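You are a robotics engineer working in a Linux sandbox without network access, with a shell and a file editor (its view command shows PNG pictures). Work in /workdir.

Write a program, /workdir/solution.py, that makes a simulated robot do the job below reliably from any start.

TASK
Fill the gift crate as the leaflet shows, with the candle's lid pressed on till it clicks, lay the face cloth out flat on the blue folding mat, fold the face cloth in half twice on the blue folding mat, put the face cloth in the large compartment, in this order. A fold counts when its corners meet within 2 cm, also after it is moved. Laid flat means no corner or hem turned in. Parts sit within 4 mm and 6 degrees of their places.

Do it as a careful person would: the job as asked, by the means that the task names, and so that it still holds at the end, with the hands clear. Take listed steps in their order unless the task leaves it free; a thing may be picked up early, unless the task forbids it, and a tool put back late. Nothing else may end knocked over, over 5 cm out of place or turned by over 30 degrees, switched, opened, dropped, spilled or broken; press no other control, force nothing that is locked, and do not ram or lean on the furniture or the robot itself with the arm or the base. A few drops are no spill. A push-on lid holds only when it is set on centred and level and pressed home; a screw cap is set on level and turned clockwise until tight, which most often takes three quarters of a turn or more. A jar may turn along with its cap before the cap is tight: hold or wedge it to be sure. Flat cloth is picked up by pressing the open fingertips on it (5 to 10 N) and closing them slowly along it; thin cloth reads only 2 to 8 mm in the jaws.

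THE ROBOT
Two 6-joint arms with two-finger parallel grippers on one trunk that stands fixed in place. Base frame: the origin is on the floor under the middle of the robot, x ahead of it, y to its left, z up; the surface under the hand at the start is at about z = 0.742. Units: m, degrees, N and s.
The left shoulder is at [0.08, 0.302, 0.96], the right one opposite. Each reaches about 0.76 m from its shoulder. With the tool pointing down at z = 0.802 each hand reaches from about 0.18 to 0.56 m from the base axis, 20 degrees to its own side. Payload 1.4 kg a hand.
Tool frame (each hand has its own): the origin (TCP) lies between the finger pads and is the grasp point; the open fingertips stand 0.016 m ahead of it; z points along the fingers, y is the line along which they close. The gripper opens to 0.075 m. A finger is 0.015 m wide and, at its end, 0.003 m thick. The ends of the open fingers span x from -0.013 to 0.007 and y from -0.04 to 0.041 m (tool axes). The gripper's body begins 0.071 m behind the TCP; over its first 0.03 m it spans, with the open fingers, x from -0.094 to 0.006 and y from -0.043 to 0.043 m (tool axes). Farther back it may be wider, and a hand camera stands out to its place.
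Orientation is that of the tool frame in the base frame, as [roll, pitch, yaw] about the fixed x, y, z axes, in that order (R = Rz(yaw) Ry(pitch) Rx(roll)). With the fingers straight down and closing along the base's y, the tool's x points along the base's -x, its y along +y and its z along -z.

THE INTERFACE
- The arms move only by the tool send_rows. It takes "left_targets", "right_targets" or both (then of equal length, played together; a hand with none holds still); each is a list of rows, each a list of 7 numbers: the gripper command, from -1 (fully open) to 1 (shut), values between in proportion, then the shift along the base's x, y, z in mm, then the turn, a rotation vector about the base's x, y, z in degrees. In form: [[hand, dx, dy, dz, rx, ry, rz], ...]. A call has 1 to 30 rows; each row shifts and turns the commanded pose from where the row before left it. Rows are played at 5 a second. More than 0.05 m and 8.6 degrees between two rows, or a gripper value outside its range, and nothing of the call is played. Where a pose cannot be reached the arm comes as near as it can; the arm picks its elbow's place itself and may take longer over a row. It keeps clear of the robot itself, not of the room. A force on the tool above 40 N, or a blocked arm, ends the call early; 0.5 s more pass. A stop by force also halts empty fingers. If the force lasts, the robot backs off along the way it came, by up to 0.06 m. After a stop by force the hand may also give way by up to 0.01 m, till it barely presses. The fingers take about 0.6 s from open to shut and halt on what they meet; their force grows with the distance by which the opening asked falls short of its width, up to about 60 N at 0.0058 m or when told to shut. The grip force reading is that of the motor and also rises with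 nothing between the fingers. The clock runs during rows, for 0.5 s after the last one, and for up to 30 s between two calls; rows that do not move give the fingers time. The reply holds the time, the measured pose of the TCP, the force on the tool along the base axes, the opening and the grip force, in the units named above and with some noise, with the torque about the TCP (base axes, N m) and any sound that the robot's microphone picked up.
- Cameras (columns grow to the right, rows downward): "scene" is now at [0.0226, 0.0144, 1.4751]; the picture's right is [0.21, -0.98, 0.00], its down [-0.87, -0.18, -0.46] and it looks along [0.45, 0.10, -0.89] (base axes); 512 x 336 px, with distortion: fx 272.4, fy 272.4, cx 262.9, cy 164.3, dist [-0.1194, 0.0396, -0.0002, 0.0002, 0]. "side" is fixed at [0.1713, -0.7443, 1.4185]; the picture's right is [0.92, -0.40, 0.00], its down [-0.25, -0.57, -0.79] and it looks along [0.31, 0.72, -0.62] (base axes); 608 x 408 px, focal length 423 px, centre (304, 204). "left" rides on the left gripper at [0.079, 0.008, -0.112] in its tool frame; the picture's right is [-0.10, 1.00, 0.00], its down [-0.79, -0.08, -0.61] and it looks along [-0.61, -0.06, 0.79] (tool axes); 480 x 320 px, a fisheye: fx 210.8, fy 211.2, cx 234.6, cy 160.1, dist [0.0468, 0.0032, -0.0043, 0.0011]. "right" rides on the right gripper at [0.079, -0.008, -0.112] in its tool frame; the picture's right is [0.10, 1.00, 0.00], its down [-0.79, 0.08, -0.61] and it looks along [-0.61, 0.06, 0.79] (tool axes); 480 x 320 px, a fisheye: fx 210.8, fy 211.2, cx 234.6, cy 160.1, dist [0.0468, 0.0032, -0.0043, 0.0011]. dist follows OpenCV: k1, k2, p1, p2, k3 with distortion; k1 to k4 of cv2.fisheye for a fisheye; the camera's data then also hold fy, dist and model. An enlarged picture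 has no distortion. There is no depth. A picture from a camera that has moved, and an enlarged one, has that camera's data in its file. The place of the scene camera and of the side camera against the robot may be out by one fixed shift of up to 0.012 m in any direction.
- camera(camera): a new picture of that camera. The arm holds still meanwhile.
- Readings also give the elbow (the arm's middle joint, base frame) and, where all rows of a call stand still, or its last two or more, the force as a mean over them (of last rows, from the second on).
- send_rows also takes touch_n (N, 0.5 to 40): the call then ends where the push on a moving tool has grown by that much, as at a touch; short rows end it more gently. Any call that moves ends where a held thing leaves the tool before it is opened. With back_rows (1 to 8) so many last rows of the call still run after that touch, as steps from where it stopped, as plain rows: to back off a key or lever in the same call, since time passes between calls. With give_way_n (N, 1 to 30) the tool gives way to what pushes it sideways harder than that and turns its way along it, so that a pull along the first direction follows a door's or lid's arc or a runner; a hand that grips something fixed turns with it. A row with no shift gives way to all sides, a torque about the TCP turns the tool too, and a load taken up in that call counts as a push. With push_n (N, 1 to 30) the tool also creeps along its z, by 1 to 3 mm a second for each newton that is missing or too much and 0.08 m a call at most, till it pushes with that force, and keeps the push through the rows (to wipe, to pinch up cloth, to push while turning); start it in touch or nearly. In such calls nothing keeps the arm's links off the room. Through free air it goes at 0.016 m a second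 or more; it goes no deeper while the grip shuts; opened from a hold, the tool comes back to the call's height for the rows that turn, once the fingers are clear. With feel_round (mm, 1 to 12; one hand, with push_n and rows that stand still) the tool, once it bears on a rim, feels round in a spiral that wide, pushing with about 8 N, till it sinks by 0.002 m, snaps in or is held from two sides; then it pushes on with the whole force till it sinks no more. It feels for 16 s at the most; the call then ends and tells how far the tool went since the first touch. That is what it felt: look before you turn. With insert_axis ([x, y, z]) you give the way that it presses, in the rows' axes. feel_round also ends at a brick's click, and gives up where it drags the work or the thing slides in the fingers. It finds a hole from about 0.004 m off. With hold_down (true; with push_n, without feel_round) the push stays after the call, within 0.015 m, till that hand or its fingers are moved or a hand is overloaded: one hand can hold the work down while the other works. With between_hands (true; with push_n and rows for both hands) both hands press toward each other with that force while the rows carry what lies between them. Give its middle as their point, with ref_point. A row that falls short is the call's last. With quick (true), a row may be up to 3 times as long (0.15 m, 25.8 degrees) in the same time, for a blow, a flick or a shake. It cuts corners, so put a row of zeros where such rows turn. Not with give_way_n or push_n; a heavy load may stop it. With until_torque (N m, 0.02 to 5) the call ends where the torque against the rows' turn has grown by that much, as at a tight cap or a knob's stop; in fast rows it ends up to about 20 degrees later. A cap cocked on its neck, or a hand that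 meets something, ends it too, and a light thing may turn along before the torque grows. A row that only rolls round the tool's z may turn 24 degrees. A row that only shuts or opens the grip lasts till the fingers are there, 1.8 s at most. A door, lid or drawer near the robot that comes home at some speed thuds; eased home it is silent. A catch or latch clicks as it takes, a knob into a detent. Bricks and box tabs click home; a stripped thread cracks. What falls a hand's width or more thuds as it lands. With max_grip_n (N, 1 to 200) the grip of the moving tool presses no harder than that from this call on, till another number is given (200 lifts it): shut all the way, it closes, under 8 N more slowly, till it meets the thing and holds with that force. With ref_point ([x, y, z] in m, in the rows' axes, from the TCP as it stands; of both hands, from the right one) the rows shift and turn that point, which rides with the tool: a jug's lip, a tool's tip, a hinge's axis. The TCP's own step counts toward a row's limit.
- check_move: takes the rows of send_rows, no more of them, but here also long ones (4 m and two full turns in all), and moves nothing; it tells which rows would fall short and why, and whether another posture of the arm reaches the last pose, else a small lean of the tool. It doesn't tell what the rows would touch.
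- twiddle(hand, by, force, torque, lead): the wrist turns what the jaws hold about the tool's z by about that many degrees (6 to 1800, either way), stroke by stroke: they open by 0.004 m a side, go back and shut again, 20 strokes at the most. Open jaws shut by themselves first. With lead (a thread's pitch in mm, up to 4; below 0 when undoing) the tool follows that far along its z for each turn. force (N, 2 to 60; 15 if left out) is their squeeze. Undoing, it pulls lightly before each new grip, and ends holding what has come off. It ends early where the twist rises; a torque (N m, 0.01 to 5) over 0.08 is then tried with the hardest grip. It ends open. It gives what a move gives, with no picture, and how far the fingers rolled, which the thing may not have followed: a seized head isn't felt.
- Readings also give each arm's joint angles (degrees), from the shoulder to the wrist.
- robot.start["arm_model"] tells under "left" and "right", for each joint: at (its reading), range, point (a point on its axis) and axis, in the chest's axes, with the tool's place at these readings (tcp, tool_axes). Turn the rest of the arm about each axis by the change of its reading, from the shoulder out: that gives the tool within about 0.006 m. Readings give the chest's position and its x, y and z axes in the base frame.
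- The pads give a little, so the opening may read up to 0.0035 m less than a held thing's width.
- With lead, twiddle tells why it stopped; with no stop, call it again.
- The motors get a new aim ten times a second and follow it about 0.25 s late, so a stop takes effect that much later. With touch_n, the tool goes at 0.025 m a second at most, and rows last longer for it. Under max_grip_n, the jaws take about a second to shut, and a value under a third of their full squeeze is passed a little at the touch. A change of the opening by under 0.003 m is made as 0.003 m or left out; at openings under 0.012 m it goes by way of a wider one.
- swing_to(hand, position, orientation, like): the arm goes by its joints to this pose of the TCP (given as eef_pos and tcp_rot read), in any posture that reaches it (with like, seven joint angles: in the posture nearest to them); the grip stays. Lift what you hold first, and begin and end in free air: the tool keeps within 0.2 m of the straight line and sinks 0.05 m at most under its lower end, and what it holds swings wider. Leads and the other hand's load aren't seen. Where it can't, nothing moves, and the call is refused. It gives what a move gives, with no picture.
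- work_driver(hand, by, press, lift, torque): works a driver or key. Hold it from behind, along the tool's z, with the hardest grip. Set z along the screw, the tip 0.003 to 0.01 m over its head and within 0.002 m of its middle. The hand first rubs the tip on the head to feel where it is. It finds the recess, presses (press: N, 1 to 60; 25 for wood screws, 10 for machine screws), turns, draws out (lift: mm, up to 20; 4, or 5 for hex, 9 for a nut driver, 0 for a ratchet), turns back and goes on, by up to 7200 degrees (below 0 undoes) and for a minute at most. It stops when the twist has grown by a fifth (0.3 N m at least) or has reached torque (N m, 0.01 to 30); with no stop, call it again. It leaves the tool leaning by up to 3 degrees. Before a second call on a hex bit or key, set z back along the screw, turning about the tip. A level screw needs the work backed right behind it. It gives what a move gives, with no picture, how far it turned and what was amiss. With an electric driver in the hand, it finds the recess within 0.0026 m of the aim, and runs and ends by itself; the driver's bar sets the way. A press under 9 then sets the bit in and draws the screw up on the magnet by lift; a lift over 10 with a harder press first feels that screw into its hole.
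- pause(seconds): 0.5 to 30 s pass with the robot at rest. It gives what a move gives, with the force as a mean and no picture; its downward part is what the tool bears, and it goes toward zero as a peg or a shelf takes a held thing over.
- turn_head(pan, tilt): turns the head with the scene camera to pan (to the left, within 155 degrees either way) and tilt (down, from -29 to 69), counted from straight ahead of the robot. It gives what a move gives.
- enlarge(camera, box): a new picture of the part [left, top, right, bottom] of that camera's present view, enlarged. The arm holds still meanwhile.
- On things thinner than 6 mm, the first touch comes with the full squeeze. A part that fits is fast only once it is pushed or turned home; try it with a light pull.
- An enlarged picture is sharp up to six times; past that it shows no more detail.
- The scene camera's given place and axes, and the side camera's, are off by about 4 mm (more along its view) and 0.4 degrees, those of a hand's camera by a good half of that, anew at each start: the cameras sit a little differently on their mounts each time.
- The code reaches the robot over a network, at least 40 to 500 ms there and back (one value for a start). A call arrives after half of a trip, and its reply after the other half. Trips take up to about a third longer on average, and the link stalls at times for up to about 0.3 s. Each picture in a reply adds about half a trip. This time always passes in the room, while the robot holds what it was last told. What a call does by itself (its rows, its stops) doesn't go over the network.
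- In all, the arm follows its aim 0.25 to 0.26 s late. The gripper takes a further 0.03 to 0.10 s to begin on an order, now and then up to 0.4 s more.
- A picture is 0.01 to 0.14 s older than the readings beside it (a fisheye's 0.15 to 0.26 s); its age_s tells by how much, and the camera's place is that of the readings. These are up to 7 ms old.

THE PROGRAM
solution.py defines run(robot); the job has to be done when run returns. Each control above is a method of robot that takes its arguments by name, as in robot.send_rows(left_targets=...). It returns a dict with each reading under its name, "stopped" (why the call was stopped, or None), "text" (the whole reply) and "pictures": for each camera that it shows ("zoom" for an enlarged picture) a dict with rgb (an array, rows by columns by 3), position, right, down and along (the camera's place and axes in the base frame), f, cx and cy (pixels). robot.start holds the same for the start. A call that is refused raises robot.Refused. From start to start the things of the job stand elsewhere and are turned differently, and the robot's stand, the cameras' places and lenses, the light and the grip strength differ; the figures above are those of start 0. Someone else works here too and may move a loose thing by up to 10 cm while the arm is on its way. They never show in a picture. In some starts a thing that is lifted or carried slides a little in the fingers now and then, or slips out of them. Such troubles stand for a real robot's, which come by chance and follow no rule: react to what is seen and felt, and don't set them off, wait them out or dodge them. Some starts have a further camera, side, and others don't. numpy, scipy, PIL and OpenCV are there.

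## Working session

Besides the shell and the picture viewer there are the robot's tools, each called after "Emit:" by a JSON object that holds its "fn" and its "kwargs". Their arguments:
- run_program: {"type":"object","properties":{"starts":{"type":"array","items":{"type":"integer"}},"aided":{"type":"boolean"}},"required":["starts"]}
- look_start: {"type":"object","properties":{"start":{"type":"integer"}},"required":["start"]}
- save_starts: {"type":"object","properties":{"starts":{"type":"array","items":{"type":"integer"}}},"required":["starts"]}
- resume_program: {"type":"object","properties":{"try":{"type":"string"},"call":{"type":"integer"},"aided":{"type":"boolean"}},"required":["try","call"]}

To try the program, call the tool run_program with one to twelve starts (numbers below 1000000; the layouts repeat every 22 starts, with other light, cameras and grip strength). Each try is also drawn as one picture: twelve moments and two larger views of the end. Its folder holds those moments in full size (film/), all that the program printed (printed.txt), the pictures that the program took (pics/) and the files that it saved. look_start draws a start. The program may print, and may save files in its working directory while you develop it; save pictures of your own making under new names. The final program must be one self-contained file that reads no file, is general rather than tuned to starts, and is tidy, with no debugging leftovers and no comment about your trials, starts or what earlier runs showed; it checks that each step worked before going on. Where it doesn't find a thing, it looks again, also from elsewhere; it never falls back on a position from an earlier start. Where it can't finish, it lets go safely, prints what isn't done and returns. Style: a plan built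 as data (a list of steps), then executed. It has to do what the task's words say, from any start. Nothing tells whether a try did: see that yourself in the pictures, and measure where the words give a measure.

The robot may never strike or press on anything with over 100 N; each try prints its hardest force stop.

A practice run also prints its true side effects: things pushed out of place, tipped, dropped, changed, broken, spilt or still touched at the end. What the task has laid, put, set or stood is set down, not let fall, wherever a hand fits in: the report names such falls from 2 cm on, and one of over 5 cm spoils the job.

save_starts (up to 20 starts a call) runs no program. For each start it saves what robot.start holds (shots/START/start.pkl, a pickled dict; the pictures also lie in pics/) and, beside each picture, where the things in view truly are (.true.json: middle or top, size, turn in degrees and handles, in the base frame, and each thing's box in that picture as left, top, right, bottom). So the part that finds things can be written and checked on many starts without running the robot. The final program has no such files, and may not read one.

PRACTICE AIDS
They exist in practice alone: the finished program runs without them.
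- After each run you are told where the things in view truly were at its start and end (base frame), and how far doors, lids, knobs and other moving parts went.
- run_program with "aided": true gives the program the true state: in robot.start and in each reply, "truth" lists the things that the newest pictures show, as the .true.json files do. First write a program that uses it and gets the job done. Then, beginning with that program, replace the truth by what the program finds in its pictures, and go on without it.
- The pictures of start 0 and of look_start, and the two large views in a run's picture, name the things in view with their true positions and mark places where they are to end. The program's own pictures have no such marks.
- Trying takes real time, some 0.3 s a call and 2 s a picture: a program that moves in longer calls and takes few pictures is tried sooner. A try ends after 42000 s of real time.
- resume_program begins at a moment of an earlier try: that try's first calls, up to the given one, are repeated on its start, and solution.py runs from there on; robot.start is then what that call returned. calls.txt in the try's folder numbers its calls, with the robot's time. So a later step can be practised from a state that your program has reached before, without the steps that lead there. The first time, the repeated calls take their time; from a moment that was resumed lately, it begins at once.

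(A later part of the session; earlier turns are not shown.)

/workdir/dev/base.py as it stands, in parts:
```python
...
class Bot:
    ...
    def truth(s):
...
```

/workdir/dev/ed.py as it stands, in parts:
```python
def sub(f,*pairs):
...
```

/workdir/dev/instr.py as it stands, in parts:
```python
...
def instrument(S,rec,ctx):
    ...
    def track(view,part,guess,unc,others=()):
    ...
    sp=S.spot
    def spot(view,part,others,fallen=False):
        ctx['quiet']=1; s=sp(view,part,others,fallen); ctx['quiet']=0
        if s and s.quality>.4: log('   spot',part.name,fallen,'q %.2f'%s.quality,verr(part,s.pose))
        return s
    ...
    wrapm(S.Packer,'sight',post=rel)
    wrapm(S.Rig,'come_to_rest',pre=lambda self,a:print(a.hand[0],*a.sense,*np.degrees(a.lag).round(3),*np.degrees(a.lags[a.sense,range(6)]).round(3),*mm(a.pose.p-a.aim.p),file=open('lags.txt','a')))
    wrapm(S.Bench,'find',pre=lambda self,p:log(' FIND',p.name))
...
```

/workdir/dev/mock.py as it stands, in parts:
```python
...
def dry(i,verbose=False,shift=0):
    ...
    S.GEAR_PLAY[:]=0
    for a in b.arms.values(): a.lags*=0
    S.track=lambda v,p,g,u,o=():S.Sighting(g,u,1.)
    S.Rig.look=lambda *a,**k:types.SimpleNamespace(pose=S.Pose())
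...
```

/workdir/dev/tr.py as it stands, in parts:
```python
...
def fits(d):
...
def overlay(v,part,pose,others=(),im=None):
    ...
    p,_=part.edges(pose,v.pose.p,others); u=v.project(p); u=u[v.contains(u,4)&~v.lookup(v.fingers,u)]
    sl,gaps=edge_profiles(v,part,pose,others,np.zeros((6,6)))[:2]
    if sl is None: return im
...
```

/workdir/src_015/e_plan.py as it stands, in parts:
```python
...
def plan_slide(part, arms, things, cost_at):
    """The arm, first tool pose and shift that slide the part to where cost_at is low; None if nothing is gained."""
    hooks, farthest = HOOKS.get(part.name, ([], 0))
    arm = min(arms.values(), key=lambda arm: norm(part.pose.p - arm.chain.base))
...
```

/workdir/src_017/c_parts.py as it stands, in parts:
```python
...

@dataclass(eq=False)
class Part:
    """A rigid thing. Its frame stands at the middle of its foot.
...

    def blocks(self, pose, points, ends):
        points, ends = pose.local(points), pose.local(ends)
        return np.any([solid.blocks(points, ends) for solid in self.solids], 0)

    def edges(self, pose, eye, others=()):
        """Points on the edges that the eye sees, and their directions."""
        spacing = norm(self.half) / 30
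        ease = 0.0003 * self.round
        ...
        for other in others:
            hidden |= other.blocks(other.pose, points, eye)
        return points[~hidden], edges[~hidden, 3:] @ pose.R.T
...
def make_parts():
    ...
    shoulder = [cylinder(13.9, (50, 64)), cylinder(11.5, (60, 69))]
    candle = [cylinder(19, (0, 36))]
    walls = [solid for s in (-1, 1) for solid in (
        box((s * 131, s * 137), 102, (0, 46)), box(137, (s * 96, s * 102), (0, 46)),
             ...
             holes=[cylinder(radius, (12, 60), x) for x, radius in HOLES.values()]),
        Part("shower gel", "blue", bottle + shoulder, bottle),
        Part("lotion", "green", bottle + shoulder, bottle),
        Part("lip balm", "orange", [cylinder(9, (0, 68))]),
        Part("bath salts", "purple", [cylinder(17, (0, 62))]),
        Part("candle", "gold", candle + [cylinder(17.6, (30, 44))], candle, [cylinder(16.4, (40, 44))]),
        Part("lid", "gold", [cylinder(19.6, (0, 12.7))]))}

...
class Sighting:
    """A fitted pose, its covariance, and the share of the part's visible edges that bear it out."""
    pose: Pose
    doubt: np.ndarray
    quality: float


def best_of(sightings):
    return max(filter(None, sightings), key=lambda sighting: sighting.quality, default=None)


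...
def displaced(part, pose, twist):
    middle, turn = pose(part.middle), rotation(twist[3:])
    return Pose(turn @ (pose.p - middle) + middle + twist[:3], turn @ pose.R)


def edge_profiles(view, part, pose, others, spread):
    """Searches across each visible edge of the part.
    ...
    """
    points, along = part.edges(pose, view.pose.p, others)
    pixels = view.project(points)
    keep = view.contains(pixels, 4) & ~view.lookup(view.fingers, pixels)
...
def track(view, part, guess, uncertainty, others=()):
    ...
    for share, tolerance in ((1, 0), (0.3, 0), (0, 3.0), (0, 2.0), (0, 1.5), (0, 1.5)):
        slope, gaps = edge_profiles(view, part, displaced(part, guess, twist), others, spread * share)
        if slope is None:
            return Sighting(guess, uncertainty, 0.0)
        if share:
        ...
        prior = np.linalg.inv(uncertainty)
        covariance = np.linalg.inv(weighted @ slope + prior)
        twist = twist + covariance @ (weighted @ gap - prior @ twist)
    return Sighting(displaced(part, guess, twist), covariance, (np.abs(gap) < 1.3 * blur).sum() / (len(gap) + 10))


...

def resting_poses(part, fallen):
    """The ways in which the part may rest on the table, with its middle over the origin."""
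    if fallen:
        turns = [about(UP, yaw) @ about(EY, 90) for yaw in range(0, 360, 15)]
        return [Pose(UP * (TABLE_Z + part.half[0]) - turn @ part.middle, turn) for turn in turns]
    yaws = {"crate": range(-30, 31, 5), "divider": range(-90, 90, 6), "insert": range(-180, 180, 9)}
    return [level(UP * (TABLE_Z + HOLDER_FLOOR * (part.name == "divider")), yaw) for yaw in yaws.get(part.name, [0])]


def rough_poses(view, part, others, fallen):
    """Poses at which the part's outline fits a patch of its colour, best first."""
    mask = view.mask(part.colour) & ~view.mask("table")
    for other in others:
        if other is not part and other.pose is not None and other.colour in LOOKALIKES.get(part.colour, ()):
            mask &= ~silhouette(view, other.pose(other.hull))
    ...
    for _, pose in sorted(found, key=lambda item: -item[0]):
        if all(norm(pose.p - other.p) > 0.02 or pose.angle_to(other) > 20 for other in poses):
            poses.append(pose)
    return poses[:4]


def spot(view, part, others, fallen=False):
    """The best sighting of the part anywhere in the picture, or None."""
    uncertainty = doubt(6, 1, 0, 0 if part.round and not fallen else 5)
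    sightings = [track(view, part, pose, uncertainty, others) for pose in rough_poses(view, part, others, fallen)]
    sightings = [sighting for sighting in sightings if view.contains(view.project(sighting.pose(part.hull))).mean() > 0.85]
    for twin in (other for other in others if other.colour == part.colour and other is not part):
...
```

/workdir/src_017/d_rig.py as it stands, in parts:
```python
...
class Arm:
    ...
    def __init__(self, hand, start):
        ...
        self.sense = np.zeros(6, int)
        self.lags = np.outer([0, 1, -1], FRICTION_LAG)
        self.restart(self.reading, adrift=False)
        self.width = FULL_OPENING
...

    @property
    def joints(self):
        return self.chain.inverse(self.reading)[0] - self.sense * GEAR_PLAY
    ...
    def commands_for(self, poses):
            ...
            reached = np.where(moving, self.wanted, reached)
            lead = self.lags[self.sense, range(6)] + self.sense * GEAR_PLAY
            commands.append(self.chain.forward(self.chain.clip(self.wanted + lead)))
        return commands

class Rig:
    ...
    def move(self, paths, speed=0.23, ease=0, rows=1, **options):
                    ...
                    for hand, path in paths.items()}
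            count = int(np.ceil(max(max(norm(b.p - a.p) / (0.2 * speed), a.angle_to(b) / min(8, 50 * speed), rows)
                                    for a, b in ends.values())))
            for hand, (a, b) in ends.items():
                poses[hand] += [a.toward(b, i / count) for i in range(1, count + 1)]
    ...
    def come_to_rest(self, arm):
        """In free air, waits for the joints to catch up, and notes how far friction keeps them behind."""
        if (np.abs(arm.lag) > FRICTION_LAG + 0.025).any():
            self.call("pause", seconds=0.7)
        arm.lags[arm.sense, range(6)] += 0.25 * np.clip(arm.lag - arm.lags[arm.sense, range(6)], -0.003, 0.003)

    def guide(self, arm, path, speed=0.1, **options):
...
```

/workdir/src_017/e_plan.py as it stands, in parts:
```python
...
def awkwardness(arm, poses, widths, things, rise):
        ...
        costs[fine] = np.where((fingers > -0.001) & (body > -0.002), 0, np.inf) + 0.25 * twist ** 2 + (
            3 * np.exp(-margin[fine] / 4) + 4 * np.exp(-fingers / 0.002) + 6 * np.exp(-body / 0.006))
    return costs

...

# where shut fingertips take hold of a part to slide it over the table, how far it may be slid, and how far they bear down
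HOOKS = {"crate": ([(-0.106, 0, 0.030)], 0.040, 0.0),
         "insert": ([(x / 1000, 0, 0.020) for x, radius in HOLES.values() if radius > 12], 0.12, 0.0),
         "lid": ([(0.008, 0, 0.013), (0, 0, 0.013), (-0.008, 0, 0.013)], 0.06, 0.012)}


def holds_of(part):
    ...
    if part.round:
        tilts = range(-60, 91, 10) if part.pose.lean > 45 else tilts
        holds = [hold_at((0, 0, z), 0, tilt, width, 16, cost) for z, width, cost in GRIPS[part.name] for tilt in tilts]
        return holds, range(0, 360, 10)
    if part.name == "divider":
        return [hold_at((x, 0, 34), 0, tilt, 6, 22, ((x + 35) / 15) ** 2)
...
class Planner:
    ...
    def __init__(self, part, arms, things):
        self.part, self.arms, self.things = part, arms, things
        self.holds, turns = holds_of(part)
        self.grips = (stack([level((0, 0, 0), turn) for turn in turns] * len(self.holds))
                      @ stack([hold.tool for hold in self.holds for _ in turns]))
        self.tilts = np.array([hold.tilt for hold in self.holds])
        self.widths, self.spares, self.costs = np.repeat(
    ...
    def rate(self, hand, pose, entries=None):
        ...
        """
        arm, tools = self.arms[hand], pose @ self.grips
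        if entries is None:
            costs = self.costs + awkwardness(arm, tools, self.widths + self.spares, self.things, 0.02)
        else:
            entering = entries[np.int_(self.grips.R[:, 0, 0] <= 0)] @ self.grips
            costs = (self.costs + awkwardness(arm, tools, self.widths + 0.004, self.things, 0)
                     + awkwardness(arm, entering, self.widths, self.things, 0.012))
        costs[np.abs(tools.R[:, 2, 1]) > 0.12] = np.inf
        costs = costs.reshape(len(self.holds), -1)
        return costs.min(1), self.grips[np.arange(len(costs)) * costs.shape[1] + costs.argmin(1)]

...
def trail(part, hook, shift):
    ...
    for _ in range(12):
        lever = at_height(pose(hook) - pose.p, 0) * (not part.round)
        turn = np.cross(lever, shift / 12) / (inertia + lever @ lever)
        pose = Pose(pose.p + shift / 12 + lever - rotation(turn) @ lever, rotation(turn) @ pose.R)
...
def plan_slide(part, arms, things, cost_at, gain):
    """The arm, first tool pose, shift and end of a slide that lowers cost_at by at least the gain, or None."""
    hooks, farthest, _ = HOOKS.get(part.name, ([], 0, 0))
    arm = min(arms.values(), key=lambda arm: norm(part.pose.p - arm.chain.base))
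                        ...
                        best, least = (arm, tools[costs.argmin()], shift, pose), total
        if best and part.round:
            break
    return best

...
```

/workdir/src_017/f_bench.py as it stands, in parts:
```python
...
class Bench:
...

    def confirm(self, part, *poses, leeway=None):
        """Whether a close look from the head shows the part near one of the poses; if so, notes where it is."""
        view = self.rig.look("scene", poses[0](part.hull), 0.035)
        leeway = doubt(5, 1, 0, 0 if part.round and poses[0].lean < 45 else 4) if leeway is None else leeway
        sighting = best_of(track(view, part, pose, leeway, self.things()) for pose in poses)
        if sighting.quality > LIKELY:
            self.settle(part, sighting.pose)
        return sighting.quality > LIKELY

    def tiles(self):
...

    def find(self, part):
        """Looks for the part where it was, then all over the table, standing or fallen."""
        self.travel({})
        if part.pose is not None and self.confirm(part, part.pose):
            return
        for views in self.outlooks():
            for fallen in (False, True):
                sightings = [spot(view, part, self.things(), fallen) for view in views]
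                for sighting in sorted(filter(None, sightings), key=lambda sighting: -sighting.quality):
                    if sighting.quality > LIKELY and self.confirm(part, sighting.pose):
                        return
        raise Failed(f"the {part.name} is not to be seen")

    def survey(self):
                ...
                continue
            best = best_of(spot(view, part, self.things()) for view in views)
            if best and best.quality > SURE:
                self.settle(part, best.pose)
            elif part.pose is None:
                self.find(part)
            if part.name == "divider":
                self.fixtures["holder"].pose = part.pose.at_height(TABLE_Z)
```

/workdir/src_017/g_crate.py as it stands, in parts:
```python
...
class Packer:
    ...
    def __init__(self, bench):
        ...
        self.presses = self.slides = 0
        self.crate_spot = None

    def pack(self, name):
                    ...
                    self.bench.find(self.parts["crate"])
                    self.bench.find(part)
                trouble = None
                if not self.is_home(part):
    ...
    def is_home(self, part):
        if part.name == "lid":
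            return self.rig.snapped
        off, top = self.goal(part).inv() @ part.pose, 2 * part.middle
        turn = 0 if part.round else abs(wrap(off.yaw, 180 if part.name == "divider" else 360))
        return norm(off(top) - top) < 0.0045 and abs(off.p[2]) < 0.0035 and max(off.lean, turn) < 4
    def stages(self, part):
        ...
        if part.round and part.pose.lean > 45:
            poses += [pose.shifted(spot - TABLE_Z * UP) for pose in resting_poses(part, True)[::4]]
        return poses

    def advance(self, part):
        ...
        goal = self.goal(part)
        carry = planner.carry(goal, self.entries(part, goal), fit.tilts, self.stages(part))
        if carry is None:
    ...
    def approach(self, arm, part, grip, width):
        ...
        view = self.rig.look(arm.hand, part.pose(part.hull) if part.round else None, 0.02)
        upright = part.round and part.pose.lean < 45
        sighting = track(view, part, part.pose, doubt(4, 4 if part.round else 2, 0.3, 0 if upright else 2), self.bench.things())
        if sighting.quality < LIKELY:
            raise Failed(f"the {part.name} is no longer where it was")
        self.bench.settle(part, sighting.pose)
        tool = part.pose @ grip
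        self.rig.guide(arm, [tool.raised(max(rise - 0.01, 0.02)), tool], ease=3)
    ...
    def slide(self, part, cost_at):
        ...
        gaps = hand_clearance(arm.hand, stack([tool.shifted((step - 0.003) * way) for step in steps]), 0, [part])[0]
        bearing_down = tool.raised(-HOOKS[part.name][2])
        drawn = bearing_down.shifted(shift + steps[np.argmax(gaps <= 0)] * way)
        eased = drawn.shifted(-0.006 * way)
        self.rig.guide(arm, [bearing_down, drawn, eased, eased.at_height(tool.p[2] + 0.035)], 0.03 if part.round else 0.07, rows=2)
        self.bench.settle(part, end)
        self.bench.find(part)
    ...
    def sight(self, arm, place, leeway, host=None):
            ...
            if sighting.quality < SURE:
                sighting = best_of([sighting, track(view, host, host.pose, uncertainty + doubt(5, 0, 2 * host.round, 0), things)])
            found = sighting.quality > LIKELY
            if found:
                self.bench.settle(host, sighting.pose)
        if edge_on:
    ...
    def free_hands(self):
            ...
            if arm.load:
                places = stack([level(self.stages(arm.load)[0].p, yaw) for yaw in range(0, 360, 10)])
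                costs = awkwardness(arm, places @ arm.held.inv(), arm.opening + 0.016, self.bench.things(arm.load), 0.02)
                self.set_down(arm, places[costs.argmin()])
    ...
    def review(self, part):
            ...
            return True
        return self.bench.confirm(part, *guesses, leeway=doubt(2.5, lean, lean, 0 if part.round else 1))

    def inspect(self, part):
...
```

```bash
cd /workdir; grep -E "track (bath|lip|lid|candle)" runs/017_start63/log.txt | awk -F'[][ ]' '{printf "%s:%s ",$2,$9}' | tr ' ' '\n' | uniq | tr '\n' ' ' | cut -c1-600; cat src/b_view.py | sed -n 1,135p
```

```text
91:lip 95:lip 100:lip 104:lip 106:lip 108:lip 110:lip 116:lip 172:candle 176:candle 181:candle 185:candle 187:candle 189:candle 191:candle 193:candle 195:candle 201:candle 203:bath 207:bath 212:bath 224:bath 226:bath 230:bath 235:bath 239:bath 241:bath 243:bath 245:bath 251:bath 253:lid 257:lid 261:lid 264:lid 268:lid 272:lid 275:lid 279:lid 283:lid 286:lid 290:lid 294:lid 297:lid 301:lid 305:lid 307:lid 311:lid 315:lid 318:lid 322:lid 326:lid 328:lid 332:lid 336:lid 338:lid 342:lid 346:lid 348:lid 352:lid 356:lid 359:lid 363:lid 367:lid 370:lid 374:lid 378:lid 381:lid 385:lid 389:lid 392:lid 


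# ---------------------------------------------------------------- pictures

TABLE_Z = 0.740
MAT_Z = 0.742
MAT_HALF = np.array([0.165, 0.170])
GRID_PITCH = 0.05
TABLE_GREEN = np.array([0.83, 1.0, 0.87])

# hue and its tolerance in degrees, least and greatest saturation, least brightness
COLOURS = {
    "mat": (214, 14, 0.30, 0.80, 0.15),
    "table": (130, 45, 0.06, 0.33, 0.22),
    "cloth": (341, 14, 0.17, 0.75, 0.18),
    "wood": (33, 12, 0.20, 0.75, 0.20),
    "cork": (27, 11, 0.36, 0.80, 0.12),
    "white": (0, 181, -1.0, 0.20, 0.30),
    "blue": (214, 14, 0.52, 1.00, 0.25),
    "green": (121, 20, 0.32, 0.90, 0.18),
    "orange": (22, 10, 0.58, 1.00, 0.25),
    "purple": (268, 20, 0.27, 0.90, 0.15),
    "gold": (52, 16, 0.40, 1.00, 0.15),
}


def square(size):
    return np.ones((size, size), np.uint8)


def grow(mask, size):
    return cv2.dilate(mask.astype(np.uint8), square(size)) > 0


def shrink(mask, size):
    return cv2.erode(mask.astype(np.uint8), square(size)) > 0


def largest_blob(mask):
    count, labels, stats, _ = cv2.connectedComponentsWithStats(mask.astype(np.uint8))
    return labels == 1 + np.argmax(stats[1:, 4]) if count > 1 else mask > 0


def pixels_of(mask):
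    return np.argwhere(mask)[:, ::-1].astype(float)


def thin_out(rows, count):
    return rows[np.random.default_rng(0).permutation(len(rows))[:count]]


class View:
    """A picture with its lens and the pose of its camera (x right, y down, z ahead)."""

    def __init__(self, picture, gains=1.0):
        self.rgb = picture["rgb"].astype(np.float32) / 255
        self.size = np.array(self.rgb.shape[1::-1])
        self.focal = np.array([picture["f"], picture.get("fy", picture["f"])])
        self.centre = np.array([picture["cx"], picture["cy"]]) - 0.5
        self.lens, self.dist = picture.get("model"), picture.get("dist")
        self.reported = Pose(picture["position"],
                             orthonormal(np.c_[picture["right"], picture["down"], picture["along"]]))
        self.pose = self.reported
        self.tint(gains)

    def tint(self, gains):
        self.rgb = self.rgb * np.float32(gains)
        self.smooth = cv2.GaussianBlur(self.rgb, (0, 0), 0.9)
        self.hsv = cv2.cvtColor(self.smooth, cv2.COLOR_RGB2HSV)
        self.gradients = [cv2.Sobel(self.smooth, -1, dx, 1 - dx, scale=1 / 8) for dx in (1, 0)]
        self.grain = max(0.008, 3 * np.median(norm(self.gradients[0][::4, ::4])))
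        dark = (self.hsv[..., 2] < 0.27) & (self.hsv[..., 1] * self.hsv[..., 2] < 0.05)
        self.fingers = grow(shrink(dark, 5), 11)

    def _stretch(self, r):
        k, s = self.dist, r * r
        if self.lens == "fisheye":
            return 1 + s * (k[0] + s * (k[1] + s * (k[2] + s * k[3])))
        return 1 + s * (k[0] + s * k[1]) if self.lens == "radial" else np.ones_like(r)

    def image_of(self, local):
        """Pixels of points given in the camera's axes."""
        across = norm(local[..., :2])[..., None] + 1e-12
        ahead = local[..., 2:]
        r = np.arctan2(across, ahead) if self.lens == "fisheye" else across / np.maximum(ahead, 1e-3)
        return local[..., :2] / across * r * self._stretch(r) * self.focal + self.centre

    def project(self, points):
        return self.image_of(self.pose.local(points))

    def local_rays(self, pixels):
        flat = (np.asarray(pixels, float) - self.centre) / self.focal
        seen = r = norm(flat)[..., None] + 1e-12
        for _ in range(8 if self.lens else 0):
            r = seen / self._stretch(r)
        angle = r if self.lens == "fisheye" else np.arctan(r)
        return np.concatenate([flat / seen * np.sin(angle), np.cos(angle)], -1)

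    def on_plane(self, pixels, z):
        return meet_plane(self.pose, self.local_rays(pixels), z)

    def contains(self, pixels, border=0):
        return ((pixels >= border) & (pixels <= self.size - 1 - border)).all(-1)

    def lookup(self, image, pixels):
        """The nearest pixel's value, and zero outside the picture."""
        at = np.clip(np.rint(pixels), 0, self.size - 1).astype(int)
        return image[at[..., 1], at[..., 0]] * self.contains(pixels)

    def white_balance(self, table_points):
        """Gains that turn the commonest colour at these points into the table's green."""
        pixels = self.project(table_points)
        at = np.rint(pixels[self.contains(pixels)]).astype(int)
        colours = self.smooth[at[:, 1], at[:, 0]]
        logs = np.log(TABLE_GREEN / colours[colours.min(1) > 0.2])
        logs -= logs.mean(1, keepdims=True)
        alike = max(cKDTree(logs).query_ball_point(logs, 0.03), key=len)
        return np.exp(np.median(logs[alike], 0))

    def mask(self, colour):
        hue, tolerance, least, most, darkest = COLOURS[colour]
        h, s, v = cv2.split(self.hsv)
        return (np.abs(wrap(h - hue)) < tolerance) & (s > least) & (s <= most) & (v > darkest)


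def meet_plane(camera, local_rays, z):
    rays = local_rays @ camera.R.T
    return camera.p + rays * ((z - camera.p[2]) / np.minimum(rays[..., 2:], -0.03))


def solve(residuals, scale, start=None, spread=1.0, rounds=8, usual=0.0):
    """Least squares that discounts residuals beyond `spread`; a parameter `scale` off `usual` costs one unit."""
    scale = np.asarray(scale, float)
    eye = np.eye(len(scale))
    x = np.zeros(len(scale)) if start is None else (start - usual) / scale
```

```bash
cd /workdir/dev; python3 show.py 5 0.5 017_63:95,108,176,185,207,224,226,235,253,257 017_89:125,138 017_54:157 017_82:252,258
```

```text
15
```

View /workdir/view/a.png

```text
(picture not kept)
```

```bash
cd /workdir/dev; python3 - <<'E'
from tr import *
acc={}
for d in('017_44','017_105','017_48'):
    for t in fits(d):
        if t['part'] in HOLES and t['q']>.7 and t['cam']!='scene' and len(acc.setdefault((t['part'],d),[]))<5:
            v=view_of(t); p=make_parts()[t['part']]; pose=Pose(*t['pose']); b=bearing(pose.local(v.pose.p))
            z=np.arange(0,.085,.0002); pts=np.array([[direction(b+a)*p.half[0]+h*UP for a in range(-50,51,4)] for h in z])
            acc[t['part'],d].append(v.smooth[tuple(np.clip(np.rint(v.project(pose(pts))),0,v.size-1).astype(int).T[::-1])].transpose(1,0,2))
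for n in HOLES:
    A=[a for k,l in acc.items() if k[0]==n for a in l]
    g=np.mean([np.median(norm(a[2:]-a[:-2]),1) for a in A],0); pk=np.flatnonzero((g==ndimage.maximum_filter1d(g,9))&(g>.012))
    print(n,len(A),[(round((i+1)*.2,1),round(float(g[i]),3)) for i in pk.tolist()])
E
```

```text
shower gel 15 [(0.8, 0.054), (21.8, 0.143), (24.6, 0.019), (36.4, 0.042), (39.4, 0.052), (42.8, 0.025), (46.0, 0.144), (64.0, 0.014), (70.0, 0.02), (83.2, 0.041)]
lotion 15 [(0.8, 0.053), (21.8, 0.169), (24.4, 0.014), (28.0, 0.013), (30.4, 0.023), (35.2, 0.022), (38.6, 0.029), (40.8, 0.027), (42.6, 0.021), (46.0, 0.171), (64.0, 0.015), (70.0, 0.026), (83.2, 0.05)]
lip balm 15 [(0.8, 0.083), (19.6, 0.147), (22.2, 0.012), (25.6, 0.023), (27.8, 0.029), (34.4, 0.015), (36.8, 0.023), (38.4, 0.02), (41.8, 0.137), (49.8, 0.05), (67.4, 0.041), (68.6, 0.04), (70.8, 0.022), (72.8, 0.027), (74.8, 0.015), (76.8, 0.013), (80.4, 0.012)]
bath salts 15 [(0.8, 0.041), (20.4, 0.1), (23.2, 0.036), (35.2, 0.015), (42.2, 0.095), (43.6, 0.064), (50.0, 0.035), (52.0, 0.021), (61.6, 0.019), (63.8, 0.021), (65.6, 0.013), (69.8, 0.015), (73.6, 0.014)]
candle 15 [(0.8, 0.049), (35.6, 0.105), (37.2, 0.053), (40.6, 0.013), (42.8, 0.014), (46.0, 0.081), (66.0, 0.014)]
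```

```bash
cd /workdir/dev; python3 - <<'E'
from ed import sub
sub('src/d_rig.py',
"        self.lags = np.outer([0, 1, -1], FRICTION_LAG)\n","        self.friction = FRICTION_LAG.copy()\n",
'''            lead = self.lags[self.sense, range(6)] + self.sense * GEAR_PLAY
            commands.append(self.chain.forward(self.chain.clip(self.wanted + lead)))
''','''            commands.append(self.chain.forward(self.chain.clip(self.wanted + self.sense * (self.friction + GEAR_PLAY))))
''',
'''        """In free air, waits for the joints to catch up, and notes how far friction keeps them behind."""
''','''        """In free air, waits for the joints to catch up. Where they stop tells of their friction and of the command's drift."""
''',
'''        arm.lags[arm.sense, range(6)] += 0.25 * np.clip(arm.lag - arm.lags[arm.sense, range(6)], -0.003, 0.003)
''','''        surplus = np.clip(arm.lag - arm.sense * arm.friction, -0.02, 0.02)
        arm.friction += 0.12 * arm.sense * np.clip(surplus, -0.003, 0.003)
        q = arm.chain.inverse(arm.command)[0]
        arm.command = arm.chain.forward(q - 0.3 * surplus) @ arm.chain.forward(q).inv() @ arm.command
''',
'''            count = int(np.ceil(max(max(norm(b.p - a.p) / (0.2 * speed), a.angle_to(b) / min(8, 50 * speed), rows)
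                                    for a, b in ends.values())))
''','''            count = int(np.ceil(max(max(norm(b.p - a.p) / (0.2 * speed), a.angle_to(b) / min(8, 50 * speed),
                                        self.arms[hand].swing(a, b) / (80 * speed), rows) for hand, (a, b) in ends.items())))
''',
'''    @property
    def joints(self):''','''    def swing(self, a, b):
        """The most that a joint turns between two true poses, in degrees."""
        return np.degrees(np.abs(self.joints_for(a)[0] - self.joints_for(b)[0]).max())

    @property
    def joints(self):''')
sub('dev/instr.py',"a.lags[a.sense,range(6)]","a.sense*a.friction")
sub('dev/mock.py',"a.lags*=0","a.friction*=0")
sub('src/e_plan.py',
'''            3 * np.exp(-margin[fine] / 4) + 4 * np.exp(-fingers / 0.002) + 6 * np.exp(-body / 0.006))
''','''            np.exp(-margin[fine, None] / (4, 16)).sum(1) * 2 + 4 * np.exp(-fingers / 0.002) + 6 * np.exp(-body / 0.006))
''',
'''# where shut fingertips take hold of a part to slide it over the table, how far it may be slid, and how far they bear down
HOOKS = {"crate": ([(-0.106, 0, 0.030)], 0.040, 0.0),
         "insert": ([(x / 1000, 0, 0.020) for x, radius in HOLES.values() if radius > 12], 0.12, 0.0),
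         "lid": ([(0.008, 0, 0.013), (0, 0, 0.013), (-0.008, 0, 0.013)], 0.06, 0.012)}
''','''# where shut fingertips hook into a part to slide it over the table, and how far it may be slid
HOOKS = {"crate": ([(-0.106, 0, 0.030)], 0.040),
         "insert": ([(x / 1000, 0, 0.020) for x, radius in HOLES.values() if radius > 12], 0.12)}
''',
'''        return holds, range(0, 360, 10)
''','''        if part.name == "lid":
            holds += [hold_at((x, 0, z), 0, tilt, 39.2, 16, z - 4 - x / 3) for x in (0, -4, -8, -11) for z in (6.5, 9) for tilt in range(54, 59)]
        return holds, range(0, 360, 10)
''',
" * (not part.round)\n","\n",
"    hooks, farthest, _ = HOOKS.get(part.name, ([], 0, 0))","    hooks, farthest = HOOKS.get(part.name, ([], 0))",
'''        if best and part.round:
            break
''','',
'''        self.holds, turns = holds_of(part)
''','''        holds, turns = holds_of(part)
        centres, radii, _ = HAND_BALLS["right"]
        self.holds = [hold for hold in holds if (part.distance(part.pose(hold.tool(centres))) > radii)[centres[:, 2] < -0.07].all()]
''')
sub('src/g_crate.py',
'''        bearing_down = tool.raised(-HOOKS[part.name][2])
        drawn = bearing_down.shifted(shift + steps[np.argmax(gaps <= 0)] * way)
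        eased = drawn.shifted(-0.006 * way)
        self.rig.guide(arm, [bearing_down, drawn, eased, eased.at_height(tool.p[2] + 0.035)], 0.03 if part.round else 0.07, rows=2)
''','''        drawn = tool.shifted(shift + steps[np.argmax(gaps <= 0)] * way)
        self.rig.guide(arm, drawn, 0.07)
        short, eased = np.clip((drawn.p - arm.pose.p) @ way, 0, 0.015), drawn.shifted(-0.006 * way)
        self.rig.guide(arm, [drawn.shifted(short * way), eased, eased.raised(0.035)], 0.07, rows=2)
''',
'''                sighting = best_of([sighting, track(view, host, host.pose, uncertainty + doubt(5, 0, 2 * host.round, 0), things)])
            found = sighting.quality > LIKELY
            if found:
''','''                farther = track(view, host, host.pose, uncertainty + doubt(5, 0, 2 * host.round, 0), things)
                sighting = farther if farther.quality > max(sighting.quality, LIKELY) + 0.12 else sighting
            found = sighting.quality > LIKELY
            if found:
                crate = self.parts["crate"]
                self.bench.settle(crate, crate.pose.shifted(sighting.pose.p - host.pose.p))
''')
sub('src/c_parts.py',
'''    def edges(self, pose, eye, others=()):
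        """Points on the edges that the eye sees, and their directions."""
''','''    def edges(self, pose, eye, others=(), shift=0.0):
        """Points on the edges that the eye sees, and their directions. The other things are taken to be off by the shift."""
''',"other.blocks(other.pose, points, eye)","other.blocks(other.pose.shifted(shift), points, eye)",
"def edge_profiles(view, part, pose, others, spread):","def edge_profiles(view, part, guess, twist, others, spread):",
'''    points, along = part.edges(pose, view.pose.p, others)
''','''    pose = displaced(part, guess, twist)
    points, along = part.edges(pose, view.pose.p, others, twist[:3] * bool(part.seated_in))
''',
"edge_profiles(view, part, displaced(part, guess, twist), others, spread * share)","edge_profiles(view, part, guess, twist, others, spread * share)",
'''    candle = [cylinder(19, (0, 36))]
''','''    candle = [cylinder(19, (0, 36))]
''',
'''        Part("shower gel", "blue", bottle + shoulder, bottle),
        Part("lotion", "green", bottle + shoulder, bottle),
        Part("lip balm", "orange", [cylinder(9, (0, 68))]),
        Part("bath salts", "purple", [cylinder(17, (0, 62))]),
''','''        Part("shower gel", "blue", bottle + shoulder, bottle, rings(14, 21.5, 45.7)),
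        Part("lotion", "green", bottle + shoulder, bottle, rings(14, 21.5, 45.7)),
        Part("lip balm", "orange", [cylinder(9, (0, 68))], rims=rings(9, 19.3, 41.5, 49.5)),
        Part("bath salts", "purple", [cylinder(17, (0, 62))], rims=rings(17, 20.1, 42, 49.8)),
''',
'''@dataclass(eq=False)
class Part:''','''def rings(radius, *heights):
    """Solids whose top edges are the borders of a label or a cap."""
    return [cylinder(radius, (0, z)) for z in heights]


@dataclass(eq=False)
class Part:''')
sub('dev/tr.py',"edge_profiles(v,part,pose,others,np.zeros((6,6)))","edge_profiles(v,part,pose,np.zeros(6),others,np.zeros((6,6)))",
"    return P\n","    for n in('divider','insert','candle'): P[n].seated_in=P[n].pose is not None and P['crate'].pose is not None and abs(P['crate'].pose.local(P[n].pose.p)-(.09,0,0)).max()<.09 and P[n].pose.p[2]<.766 and P['crate']\n    return P\n")
E
grep -n "lags" *.py | grep -v "^lag" | cut -c1-120; cat > refit.py <<'E'
"""refit.py runs...: redo the logged hand-camera fits with the current code; errors of load minus host, before and after"""
from tr import *
R={}
for d in sys.argv[1:]:
    by={}
    for t in fits(d):
        if t['cam']!='scene': by.setdefault(t['n'],{}).setdefault(t['part'],t)
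    for n,ts in by.items():
        v=view_of(next(iter(ts.values()))); e={}
        for name,t in ts.items():
            T=v.truth.get(NAMES[name])
            if not T or name in('crate','divider'): continue
            P=world_of(t); s=track(v,P[name],Pose(*t['guess']),t['unc'],P.values())
            e[name]=[np.r_[(p(P[name].middle)-T['centre'])*1000,p.lean-T['tilt'],q] for p,q in((Pose(*t['pose']),t['q']),(s.pose,s.quality))]
        if len(ts)==1 and e: R.setdefault(name+' alone',[]).append(e[name])
        if len(e)==2:
            a,b=e.values(); R.setdefault('-'.join(e),[]).append([np.r_[x[:3]-y[:3],x[3:],y[4]] for x,y in zip(a,b)])
for k,l in sorted(R.items()):
    l=np.array(l); print('%-18s %3d'%(k,len(l)),'  >  '.join(' '.join('%4.1f±%.1f'%(m,s) for m,s in zip(np.median(l[:,i,:4],0),l[:,i,:4].std(0)))+' q'+str(l[:,i,4:].mean(0).round(2)) for i in(0,1)))
E
time python3 refit.py 017_44 017_65 017_49 017_82
```

```text
instr.py:54:    wrapm(S.Rig,'come_to_rest',pre=lambda self,a:print(a.hand[0],*a.sense,*np.degrees(a.lag).round(3),*np.de
bath salts alone    12 -7.5±2.9 -1.1±3.0  2.4±4.6  0.3±1.6 q[0.75]  >  -7.2±2.9  0.1±3.0  2.5±3.7  0.3±1.1 q[0.75]
bath salts-insert   43 -0.5±1.1 -1.5±1.4  0.9±0.9 -1.3±1.7 q[0.8 0.7]  >  -0.5±1.1 -1.3±1.1  1.5±1.3  0.3±1.0 q[0.75 0.71]
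candle alone        12 -5.2±3.3 -0.7±3.3  2.5±1.4  0.3±0.4 q[0.85]  >  -5.2±3.3 -0.7±3.3  2.5±1.4  0.3±0.4 q[0.85]
candle-insert       44  0.1±2.3  0.2±2.1 -3.2±2.7 -0.7±1.2 q[0.85 0.34]  >   0.1±2.2  0.2±2.1 -3.2±2.6 -0.7±1.2 q[0.85 0.32]
insert alone        11 -4.7±3.5  0.9±3.6  0.4±1.6  0.2±0.3 q[0.89]  >  -4.7±3.5  0.9±3.6  0.4±1.6  0.2±0.3 q[0.89]
lid alone           23 -6.7±5.0 -0.9±3.9  1.5±2.6 -0.6±10.3 q[0.78]  >  -6.7±5.0 -0.9±3.9  1.5±2.6 -0.6±10.3 q[0.78]
lid-candle          14 -0.8±2.2  1.2±2.3  0.1±0.7  0.6±0.7 q[0.84 0.72]  >  -0.9±2.2  1.1±2.2  0.0±0.8  0.6±0.7 q[0.84 0.7 ]
lip balm alone      10 -6.6±3.2 -1.0±3.4  2.1±1.4  0.3±0.2 q[0.83]  >  -6.5±3.2 -0.9±3.4  2.1±1.2  0.3±0.4 q[0.84]
lip balm-insert     16 -0.2±1.3 -0.2±0.5  0.2±0.7 -0.5±1.1 q[0.7  0.87]  >   0.3±0.8  0.1±0.6  0.2±1.0  0.3±0.6 q[0.71 0.87]
lotion alone        12 -7.0±3.1  1.0±3.4  1.3±0.8  0.3±0.5 q[0.76]  >  -6.9±2.8  0.7±3.5  1.8±1.1  0.3±0.4 q[0.77]
lotion-insert       24 -0.4±1.2 -0.4±0.5  0.7±0.5 -0.5±2.3 q[0.77 0.82]  >  -0.4±1.3 -0.3±0.5  0.8±0.6 -0.3±2.6 q[0.75 0.83]
shower gel alone    12 -6.7±2.9  1.1±2.9  2.4±1.5  0.5±0.7 q[0.77]  >  -6.6±2.7  0.5±3.0  2.0±1.2  0.5±0.4 q[0.79]
shower gel-insert   28 -0.4±2.2 -0.3±0.6  1.0±1.7 -0.2±4.6 q[0.77 0.56]  >  -0.2±1.8 -0.3±0.6  0.9±1.5 -0.3±4.0 q[0.76 0.59]
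real	0m23.682s
user	0m22.741s
sys	0m0.407s
```

```bash
cd /workdir/dev; python3 - <<'E'
from tr import *
ts=[t for t in fits('017_65') if t['n']==191 and t['part']=='insert']; t=ts[0]; v=view_of(t); P=world_of(t); g=Pose(*t['guess']); ims=[]
print(bool(P['insert'].seated_in),v.grain)
for off,u in (((0,0,0),ts[0]['unc']),((0,0,0),ts[1]['unc']),((3,-1.5,.6),doubt(1,1,.2,.3)),((5,-2,2),doubt(1,1,.2,.3))):
    s=track(v,P['insert'],g.shifted(np.array(off)/1000),u,P.values()); print(off,((s.pose.p-g.p)*1000).round(1),s.quality); ims.append((str(off),overlay(v,P['insert'],s.pose,P.values())))
for n in('crate','divider'):
    s=track(v,P[n],P[n].pose,doubt(4,3,.2,.5),P.values()); print(n,((s.pose.p-P[n].pose.p)*1000).round(1),s.quality)
sheet(ims[:3],'/workdir/view/a.png',3,400,400)
E
```

```text
True 0.011797554
(0, 0, 0) [-0.6 -6.7  0.8] 0.2975206611570248
(0, 0, 0) [ 6.7 -2.5  4.5] 0.7142857142857143
(3, -1.5, 0.6) [ 4.9 -3.7  2.5] 0.33636363636363636
(5, -2, 2) [ 6.8 -2.4  4.3] 0.5849056603773585
crate [ 9.5 -2.5  2. ] 0.75
divider [ 7.7 -8.3  0.5] 0.7553191489361702
```

View /workdir/view/a.png

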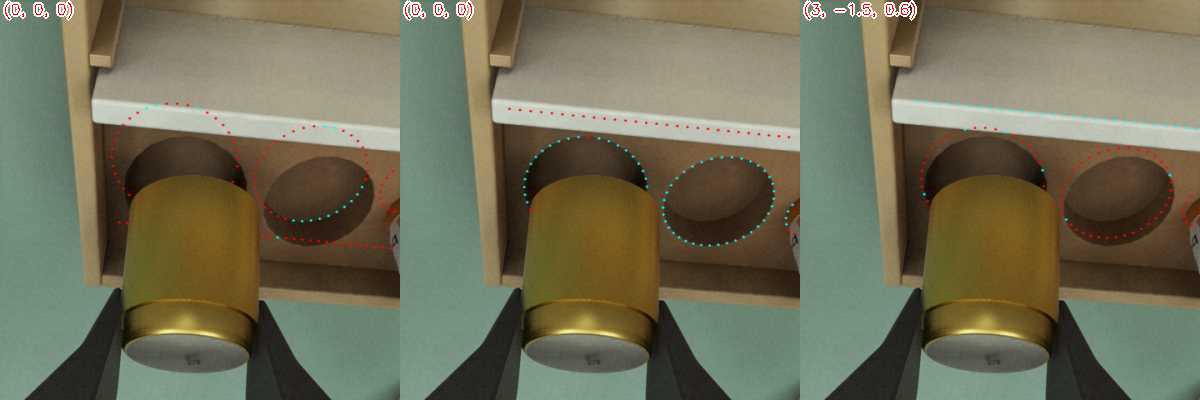

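```bash
cd /workdir/dev; python3 - <<'E'
from ed import sub
sub('src/c_parts.py',
'''    """A fitted pose, its covariance, and the share of the part's visible edges that bear it out."""
    pose: Pose
    doubt: np.ndarray
    quality: float


def best_of(sightings):
    return max(filter(None, sightings), key=lambda sighting: sighting.quality, default=None)
''','''    """A fitted pose, the share of the part's visible edge points that bear it out, and how many there are."""
    pose: Pose
    quality: float
    points: int


def best_of(sightings):
    """The sighting that has the most evidence for it."""
    return max(filter(None, sightings), key=lambda sighting: (sighting.quality - 0.45) * sighting.points, default=None)
''',
"return Sighting(guess, uncertainty, 0.0)","return Sighting(guess, 0.0, len(part.hull))",
'''        covariance = np.linalg.inv(weighted @ slope + prior)
        twist = twist + covariance @ (weighted @ gap - prior @ twist)
    return Sighting(displaced(part, guess, twist), covariance, (np.abs(gap) < 1.3 * blur).sum() / (len(gap) + 10))
''','''        twist = twist + np.linalg.solve(weighted @ slope + prior, weighted @ gap - prior @ twist)
    return Sighting(displaced(part, guess, twist), (np.abs(gap) < 1.3 * blur).sum() / (len(gap) + 10), len(gap))
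''',
'''def resting_poses(part, fallen):
    """The ways in which the part may rest on the table, with its middle over the origin."""
    if fallen:
        turns = [about(UP, yaw) @ about(EY, 90) for yaw in range(0, 360, 15)]
        return [Pose(UP * (TABLE_Z + part.half[0]) - turn @ part.middle, turn) for turn in turns]
    yaws = {"crate": range(-30, 31, 5), "divider": range(-90, 90, 6), "insert": range(-180, 180, 9)}
    return [level(UP * (TABLE_Z + HOLDER_FLOOR * (part.name == "divider")), yaw) for yaw in yaws.get(part.name, [0])]
''','''def resting_poses(part, fallen):
    """The ways in which the part may stand or lie on the table, with its middle over the origin."""
    if fallen:
        return [part.resting(UP * TABLE_Z, about(UP, yaw) @ about(EX, 90)) for yaw in range(0, 360, 12 if part.round else 8)]
    yaws = {"crate": range(-30, 31, 5), "divider": range(-90, 90, 6), "insert": range(-90, 90, 9)}
    return [level(UP * (TABLE_Z + HOLDER_FLOOR * (part.name == "divider")), yaw) for yaw in yaws.get(part.name, [0])]


def half_turns(part, pose, upright):
    """The pose, and the other poses that give the part about the same outline."""
    axes = {"crate": [], "divider": [], "insert": [UP, EX, EY]}.get(part.name, [EY])
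    poses = [pose] + [displaced(part, pose, np.r_[0, 0, 0, np.pi * pose.R @ axis]) for axis in axes]
    return [pose for pose in poses if pose.lean < 45 or not upright]
''',
'''        if all(norm(pose.p - other.p) > 0.02 or pose.angle_to(other) > 20 for other in poses):
            poses.append(pose)
    return poses[:4]
''','''        if all(norm(pose(part.middle) - other(part.middle)) > 0.02 or abs(wrap(pose.angle_to(other), 180)) > 20 for other in poses):
            poses.append(pose)
    return poses[:3]
''',
'''def spot(view, part, others, fallen=False):
    """The best sighting of the part anywhere in the picture, or None."""
    uncertainty = doubt(6, 1, 0, 0 if part.round and not fallen else 5)
    sightings = [track(view, part, pose, uncertainty, others) for pose in rough_poses(view, part, others, fallen)]
''','''def spot(view, part, others, upright):
    """The best sighting of the part anywhere in the picture, upright or any way up; or None."""
    poses = rough_poses(view, part, others, False) + ([] if upright else rough_poses(view, part, others, True))
    sightings = [track(view, part, pose, doubt(6, 1, 0, 5 * part.shows_yaw(pose)), others)
                 for rough in poses for pose in half_turns(part, rough, upright)]
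''',
'''    def blocks(self, pose, points, ends):
        points, ends''','''    def resting(self, spot, turn):
        """Its pose when it rests on the spot, turned so."""
        return Pose(spot - at_height(turn @ self.middle, (self.hull @ turn[2]).min()), turn)

    def shows_yaw(self, pose):
        return not self.round or abs(pose.R[2, 2]) < 0.9

    def blocks(self, pose, points, ends):
        points, ends''',
'''[cylinder(19.6, (0, 12.7))]))}''','''[cylinder(19.6, (0, 12.7))], rims=rings(17.8, 0)))}''')
sub('src/f_bench.py',
'''    def confirm(self, part, *poses, leeway=None):
        """Whether a close look from the head shows the part near one of the poses; if so, notes where it is."""
        view = self.rig.look("scene", poses[0](part.hull), 0.035)
        leeway = doubt(5, 1, 0, 0 if part.round and poses[0].lean < 45 else 4) if leeway is None else leeway
        sighting = best_of(track(view, part, pose, leeway, self.things()) for pose in poses)
        if sighting.quality > LIKELY:
            self.settle(part, sighting.pose)
        return sighting.quality > LIKELY
''','''    def close_look(self, part, poses, leeway=None):
        """The best sighting of the part near one of the poses in an enlarged picture from the head."""
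        view = self.rig.look("scene", poses[0](part.hull), 0.035)
        leeway = doubt(5, 1, 0, 4 * part.shows_yaw(poses[0])) if leeway is None else leeway
        return best_of(track(view, part, pose, leeway, self.things()) for pose in poses)

    def accept(self, part, sighting, least=LIKELY):
        """Notes where the part is if the sighting is good enough; returns whether it is."""
        good = sighting is not None and sighting.quality > least
        if good:
            self.settle(part, sighting.pose)
        return good
''',
'''    def find(self, part):
        """Looks for the part where it was, then all over the table, standing or fallen."""
        self.travel({})
        if part.pose is not None and self.confirm(part, part.pose):
            return
        for views in self.outlooks():
            for fallen in (False, True):
                sightings = [spot(view, part, self.things(), fallen) for view in views]
                for sighting in sorted(filter(None, sightings), key=lambda sighting: -sighting.quality):
                    if sighting.quality > LIKELY and self.confirm(part, sighting.pose):
                        return
        raise Failed(f"the {part.name} is not to be seen")
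''','''    def find(self, part, *guesses):
        """Looks for the part where it was, then at the guesses and all over the table, any way up."""
        self.travel({})
        best = part.pose and self.close_look(part, [part.pose])
        if self.accept(part, best, SURE):
            return
        best = best_of([best] + [self.close_look(part, [pose]) for pose in guesses])
        for views in self.outlooks():
            rough = filter(None, (spot(view, part, self.things(), upright=part.name == "crate") for view in views))
            best = best_of([best] + [self.close_look(part, half_turns(part, s.pose, False)) for s in rough if s.quality > 0.4])
            if self.accept(part, best, 0.6):
                return
        if not self.accept(part, best):
            raise Failed(f"the {part.name} is not to be seen")
''',
'''            best = best_of(spot(view, part, self.things()) for view in views)
            if best and best.quality > SURE:
                self.settle(part, best.pose)
            elif part.pose is None:
                self.find(part)
''','''            best = best_of(spot(view, part, self.things(), upright=True) for view in views)
            if not self.accept(part, best, SURE) and part.pose is None:
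                self.find(part)
''')
sub('src/g_crate.py',
"                    self.bench.find(part)\n                trouble = None","                    self.bench.find(part, self.goal(part))\n                trouble = None",
'''            poses += [pose.shifted(spot - TABLE_Z * UP) for pose in resting_poses(part, True)[::4]]
''','''            poses += [part.resting(spot, pose.R) for pose in resting_poses(part, True)[::4]]
''',
'''        upright = part.round and part.pose.lean < 45
        sighting = track(view, part, part.pose, doubt(4, 4 if part.round else 2, 0.3, 0 if upright else 2), self.bench.things())
        if sighting.quality < LIKELY:
            raise Failed(f"the {part.name} is no longer where it was")
        self.bench.settle(part, sighting.pose)
''','''        leeway = doubt(4, 4 if part.round else 2, 0.3, 2 * part.shows_yaw(part.pose))
        if not self.bench.accept(part, track(view, part, part.pose, leeway, self.bench.things())):
            raise Failed(f"the {part.name} is no longer where it was")
''',
'''                places = stack([level(self.stages(arm.load)[0].p, yaw) for yaw in range(0, 360, 10)])
''','''                spot = self.stages(arm.load)[0].p
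                places = stack([arm.load.resting(spot, about(UP, yaw) @ self.carry.place.R) for yaw in range(0, 360, 10)])
''',
"        self.crate_spot = None\n","        self.crate_spot = self.carry = None\n",
"        carry = planner.carry(","        carry = self.carry = planner.carry(",
'''        return self.bench.confirm(part, *guesses, leeway=doubt(2.5, lean, lean, 0 if part.round else 1))
''','''        return self.bench.accept(part, self.bench.close_look(part, guesses, doubt(2.5, lean, lean, 0 if part.round else 1)))
''')
sub('src/e_plan.py',
"range(-60, 91, 10) if part.pose.lean > 45","range(-175, 181, 5) if part.pose.lean > 45",
'''        arm, tools = self.arms[hand], pose @ self.grips
        if entries is None:
            costs = self.costs + awkwardness(arm, tools, self.widths + self.spares, self.things, 0.02)
        else:
            entering = entries[np.int_(self.grips.R[:, 0, 0] <= 0)] @ self.grips
            costs = (self.costs + awkwardness(arm, tools, self.widths + 0.004, self.things, 0)
                     + awkwardness(arm, entering, self.widths, self.things, 0.012))
        costs[np.abs(tools.R[:, 2, 1]) > 0.12] = np.inf
        costs = costs.reshape(len(self.holds), -1)
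''','''        even = np.abs((pose @ self.grips).R[:, 2, 1]) < 0.12
        arm, grips, widths, costs = self.arms[hand], self.grips[even], self.widths[even], np.where(even, self.costs, np.inf)
        if entries is None:
            costs[even] += awkwardness(arm, pose @ grips, widths + self.spares[even], self.things, 0.02)
        else:
            costs[even] += (awkwardness(arm, pose @ grips, widths + 0.004, self.things, 0)
                            + awkwardness(arm, entries[np.int_(grips.R[:, 0, 0] <= 0)] @ grips, widths, self.things, 0.012))
        costs = costs.reshape(len(self.holds), -1)
''')
sub('dev/instr.py',"def spot(view,part,others,fallen=False):\n        ctx['quiet']=1; s=sp(view,part,others,fallen)","def spot(view,part,others,upright):\n        ctx['quiet']=1; s=sp(view,part,others,upright)","part.name,fallen,","part.name,")
sub('dev/mock.py',"S.Sighting(g,u,1.)","S.Sighting(g,1.,100)")
E
grep -n "Sighting\|confirm" *.py | cut -c1-100; cat rp.py; cat > spots.py <<'E'
"""spots.py: re-run the search on recorded survey tiles"""
from tr import *
from rp import bench_of
for d in sys.argv[1:]:
    t=time.process_time(); b=bench_of(d); b=b[0] if isinstance(b,tuple) else b; C=run_calls(d); V=[b.rig.place_camera('scene',View(unpack(C[n][2])['pictures']['zoom'],b.rig.gains['scene'])) for n in(21,22,23)]
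    o=[]
    for n,p in b.parts.items():
        s,a=(best_of(spot(v,p,b.things(),u or n=='crate') for v in V) for u in(True,False)); o.append('%s %.2f%s'%(n[:4],s.quality,' WRONG %.2f lean %d'%(a.quality,a.pose.lean) if a.pose.lean>10 else ''))
    print(d,*o,'%.0fs'%(time.process_time()-t))
E
python3 spots.py 017_44 017_63 017_79 017_86 017_54 017_89 2>&1 | tail
```

```text
mock.py:44:    S.track=lambda v,p,g,u,o=():S.Sighting(g,1.,100)
"""replay a run's calibration to get its Bench"""
from job import *
def bench_of(d,survey=True):
    r=Replay('/workdir/runs/'+d.replace('_','_start')); b=S.Bench(r); b.calibrate()
    if survey: b.survey()
    return b,r
017_44 crat 0.90 divi 0.76 inse 0.86 show 0.82 loti 0.81 lip  0.75 bath 0.75 cand 0.87 lid 0.95 WRONG 0.90 lean 180 17s
017_63 crat 0.86 divi 0.78 inse 0.89 show 0.87 loti 0.78 lip  0.75 bath 0.78 cand 0.91 lid 0.95 WRONG 0.84 lean 180 15s
017_79 crat 0.89 divi 0.86 inse 0.91 show 0.85 loti 0.83 lip  0.80 bath 0.75 cand 0.88 lid 0.95 WRONG 0.82 lean 180 15s
017_86 crat 0.78 divi 0.80 inse 0.89 show 0.85 loti 0.83 lip  0.79 bath 0.85 cand 0.88 lid 0.91 WRONG 0.84 lean 180 15s
017_54 crat 0.89 divi 0.84 inse 0.90 show 0.86 loti 0.78 lip  0.78 bath 0.87 cand 0.88 lid 0.95 WRONG 0.86 lean 180 16s
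017_89 crat 0.86 divi 0.85 inse 0.80 show 0.88 loti 0.85 lip  0.78 bath 0.88 cand 0.87 lid 0.93 WRONG 0.80 lean 180 15s
```

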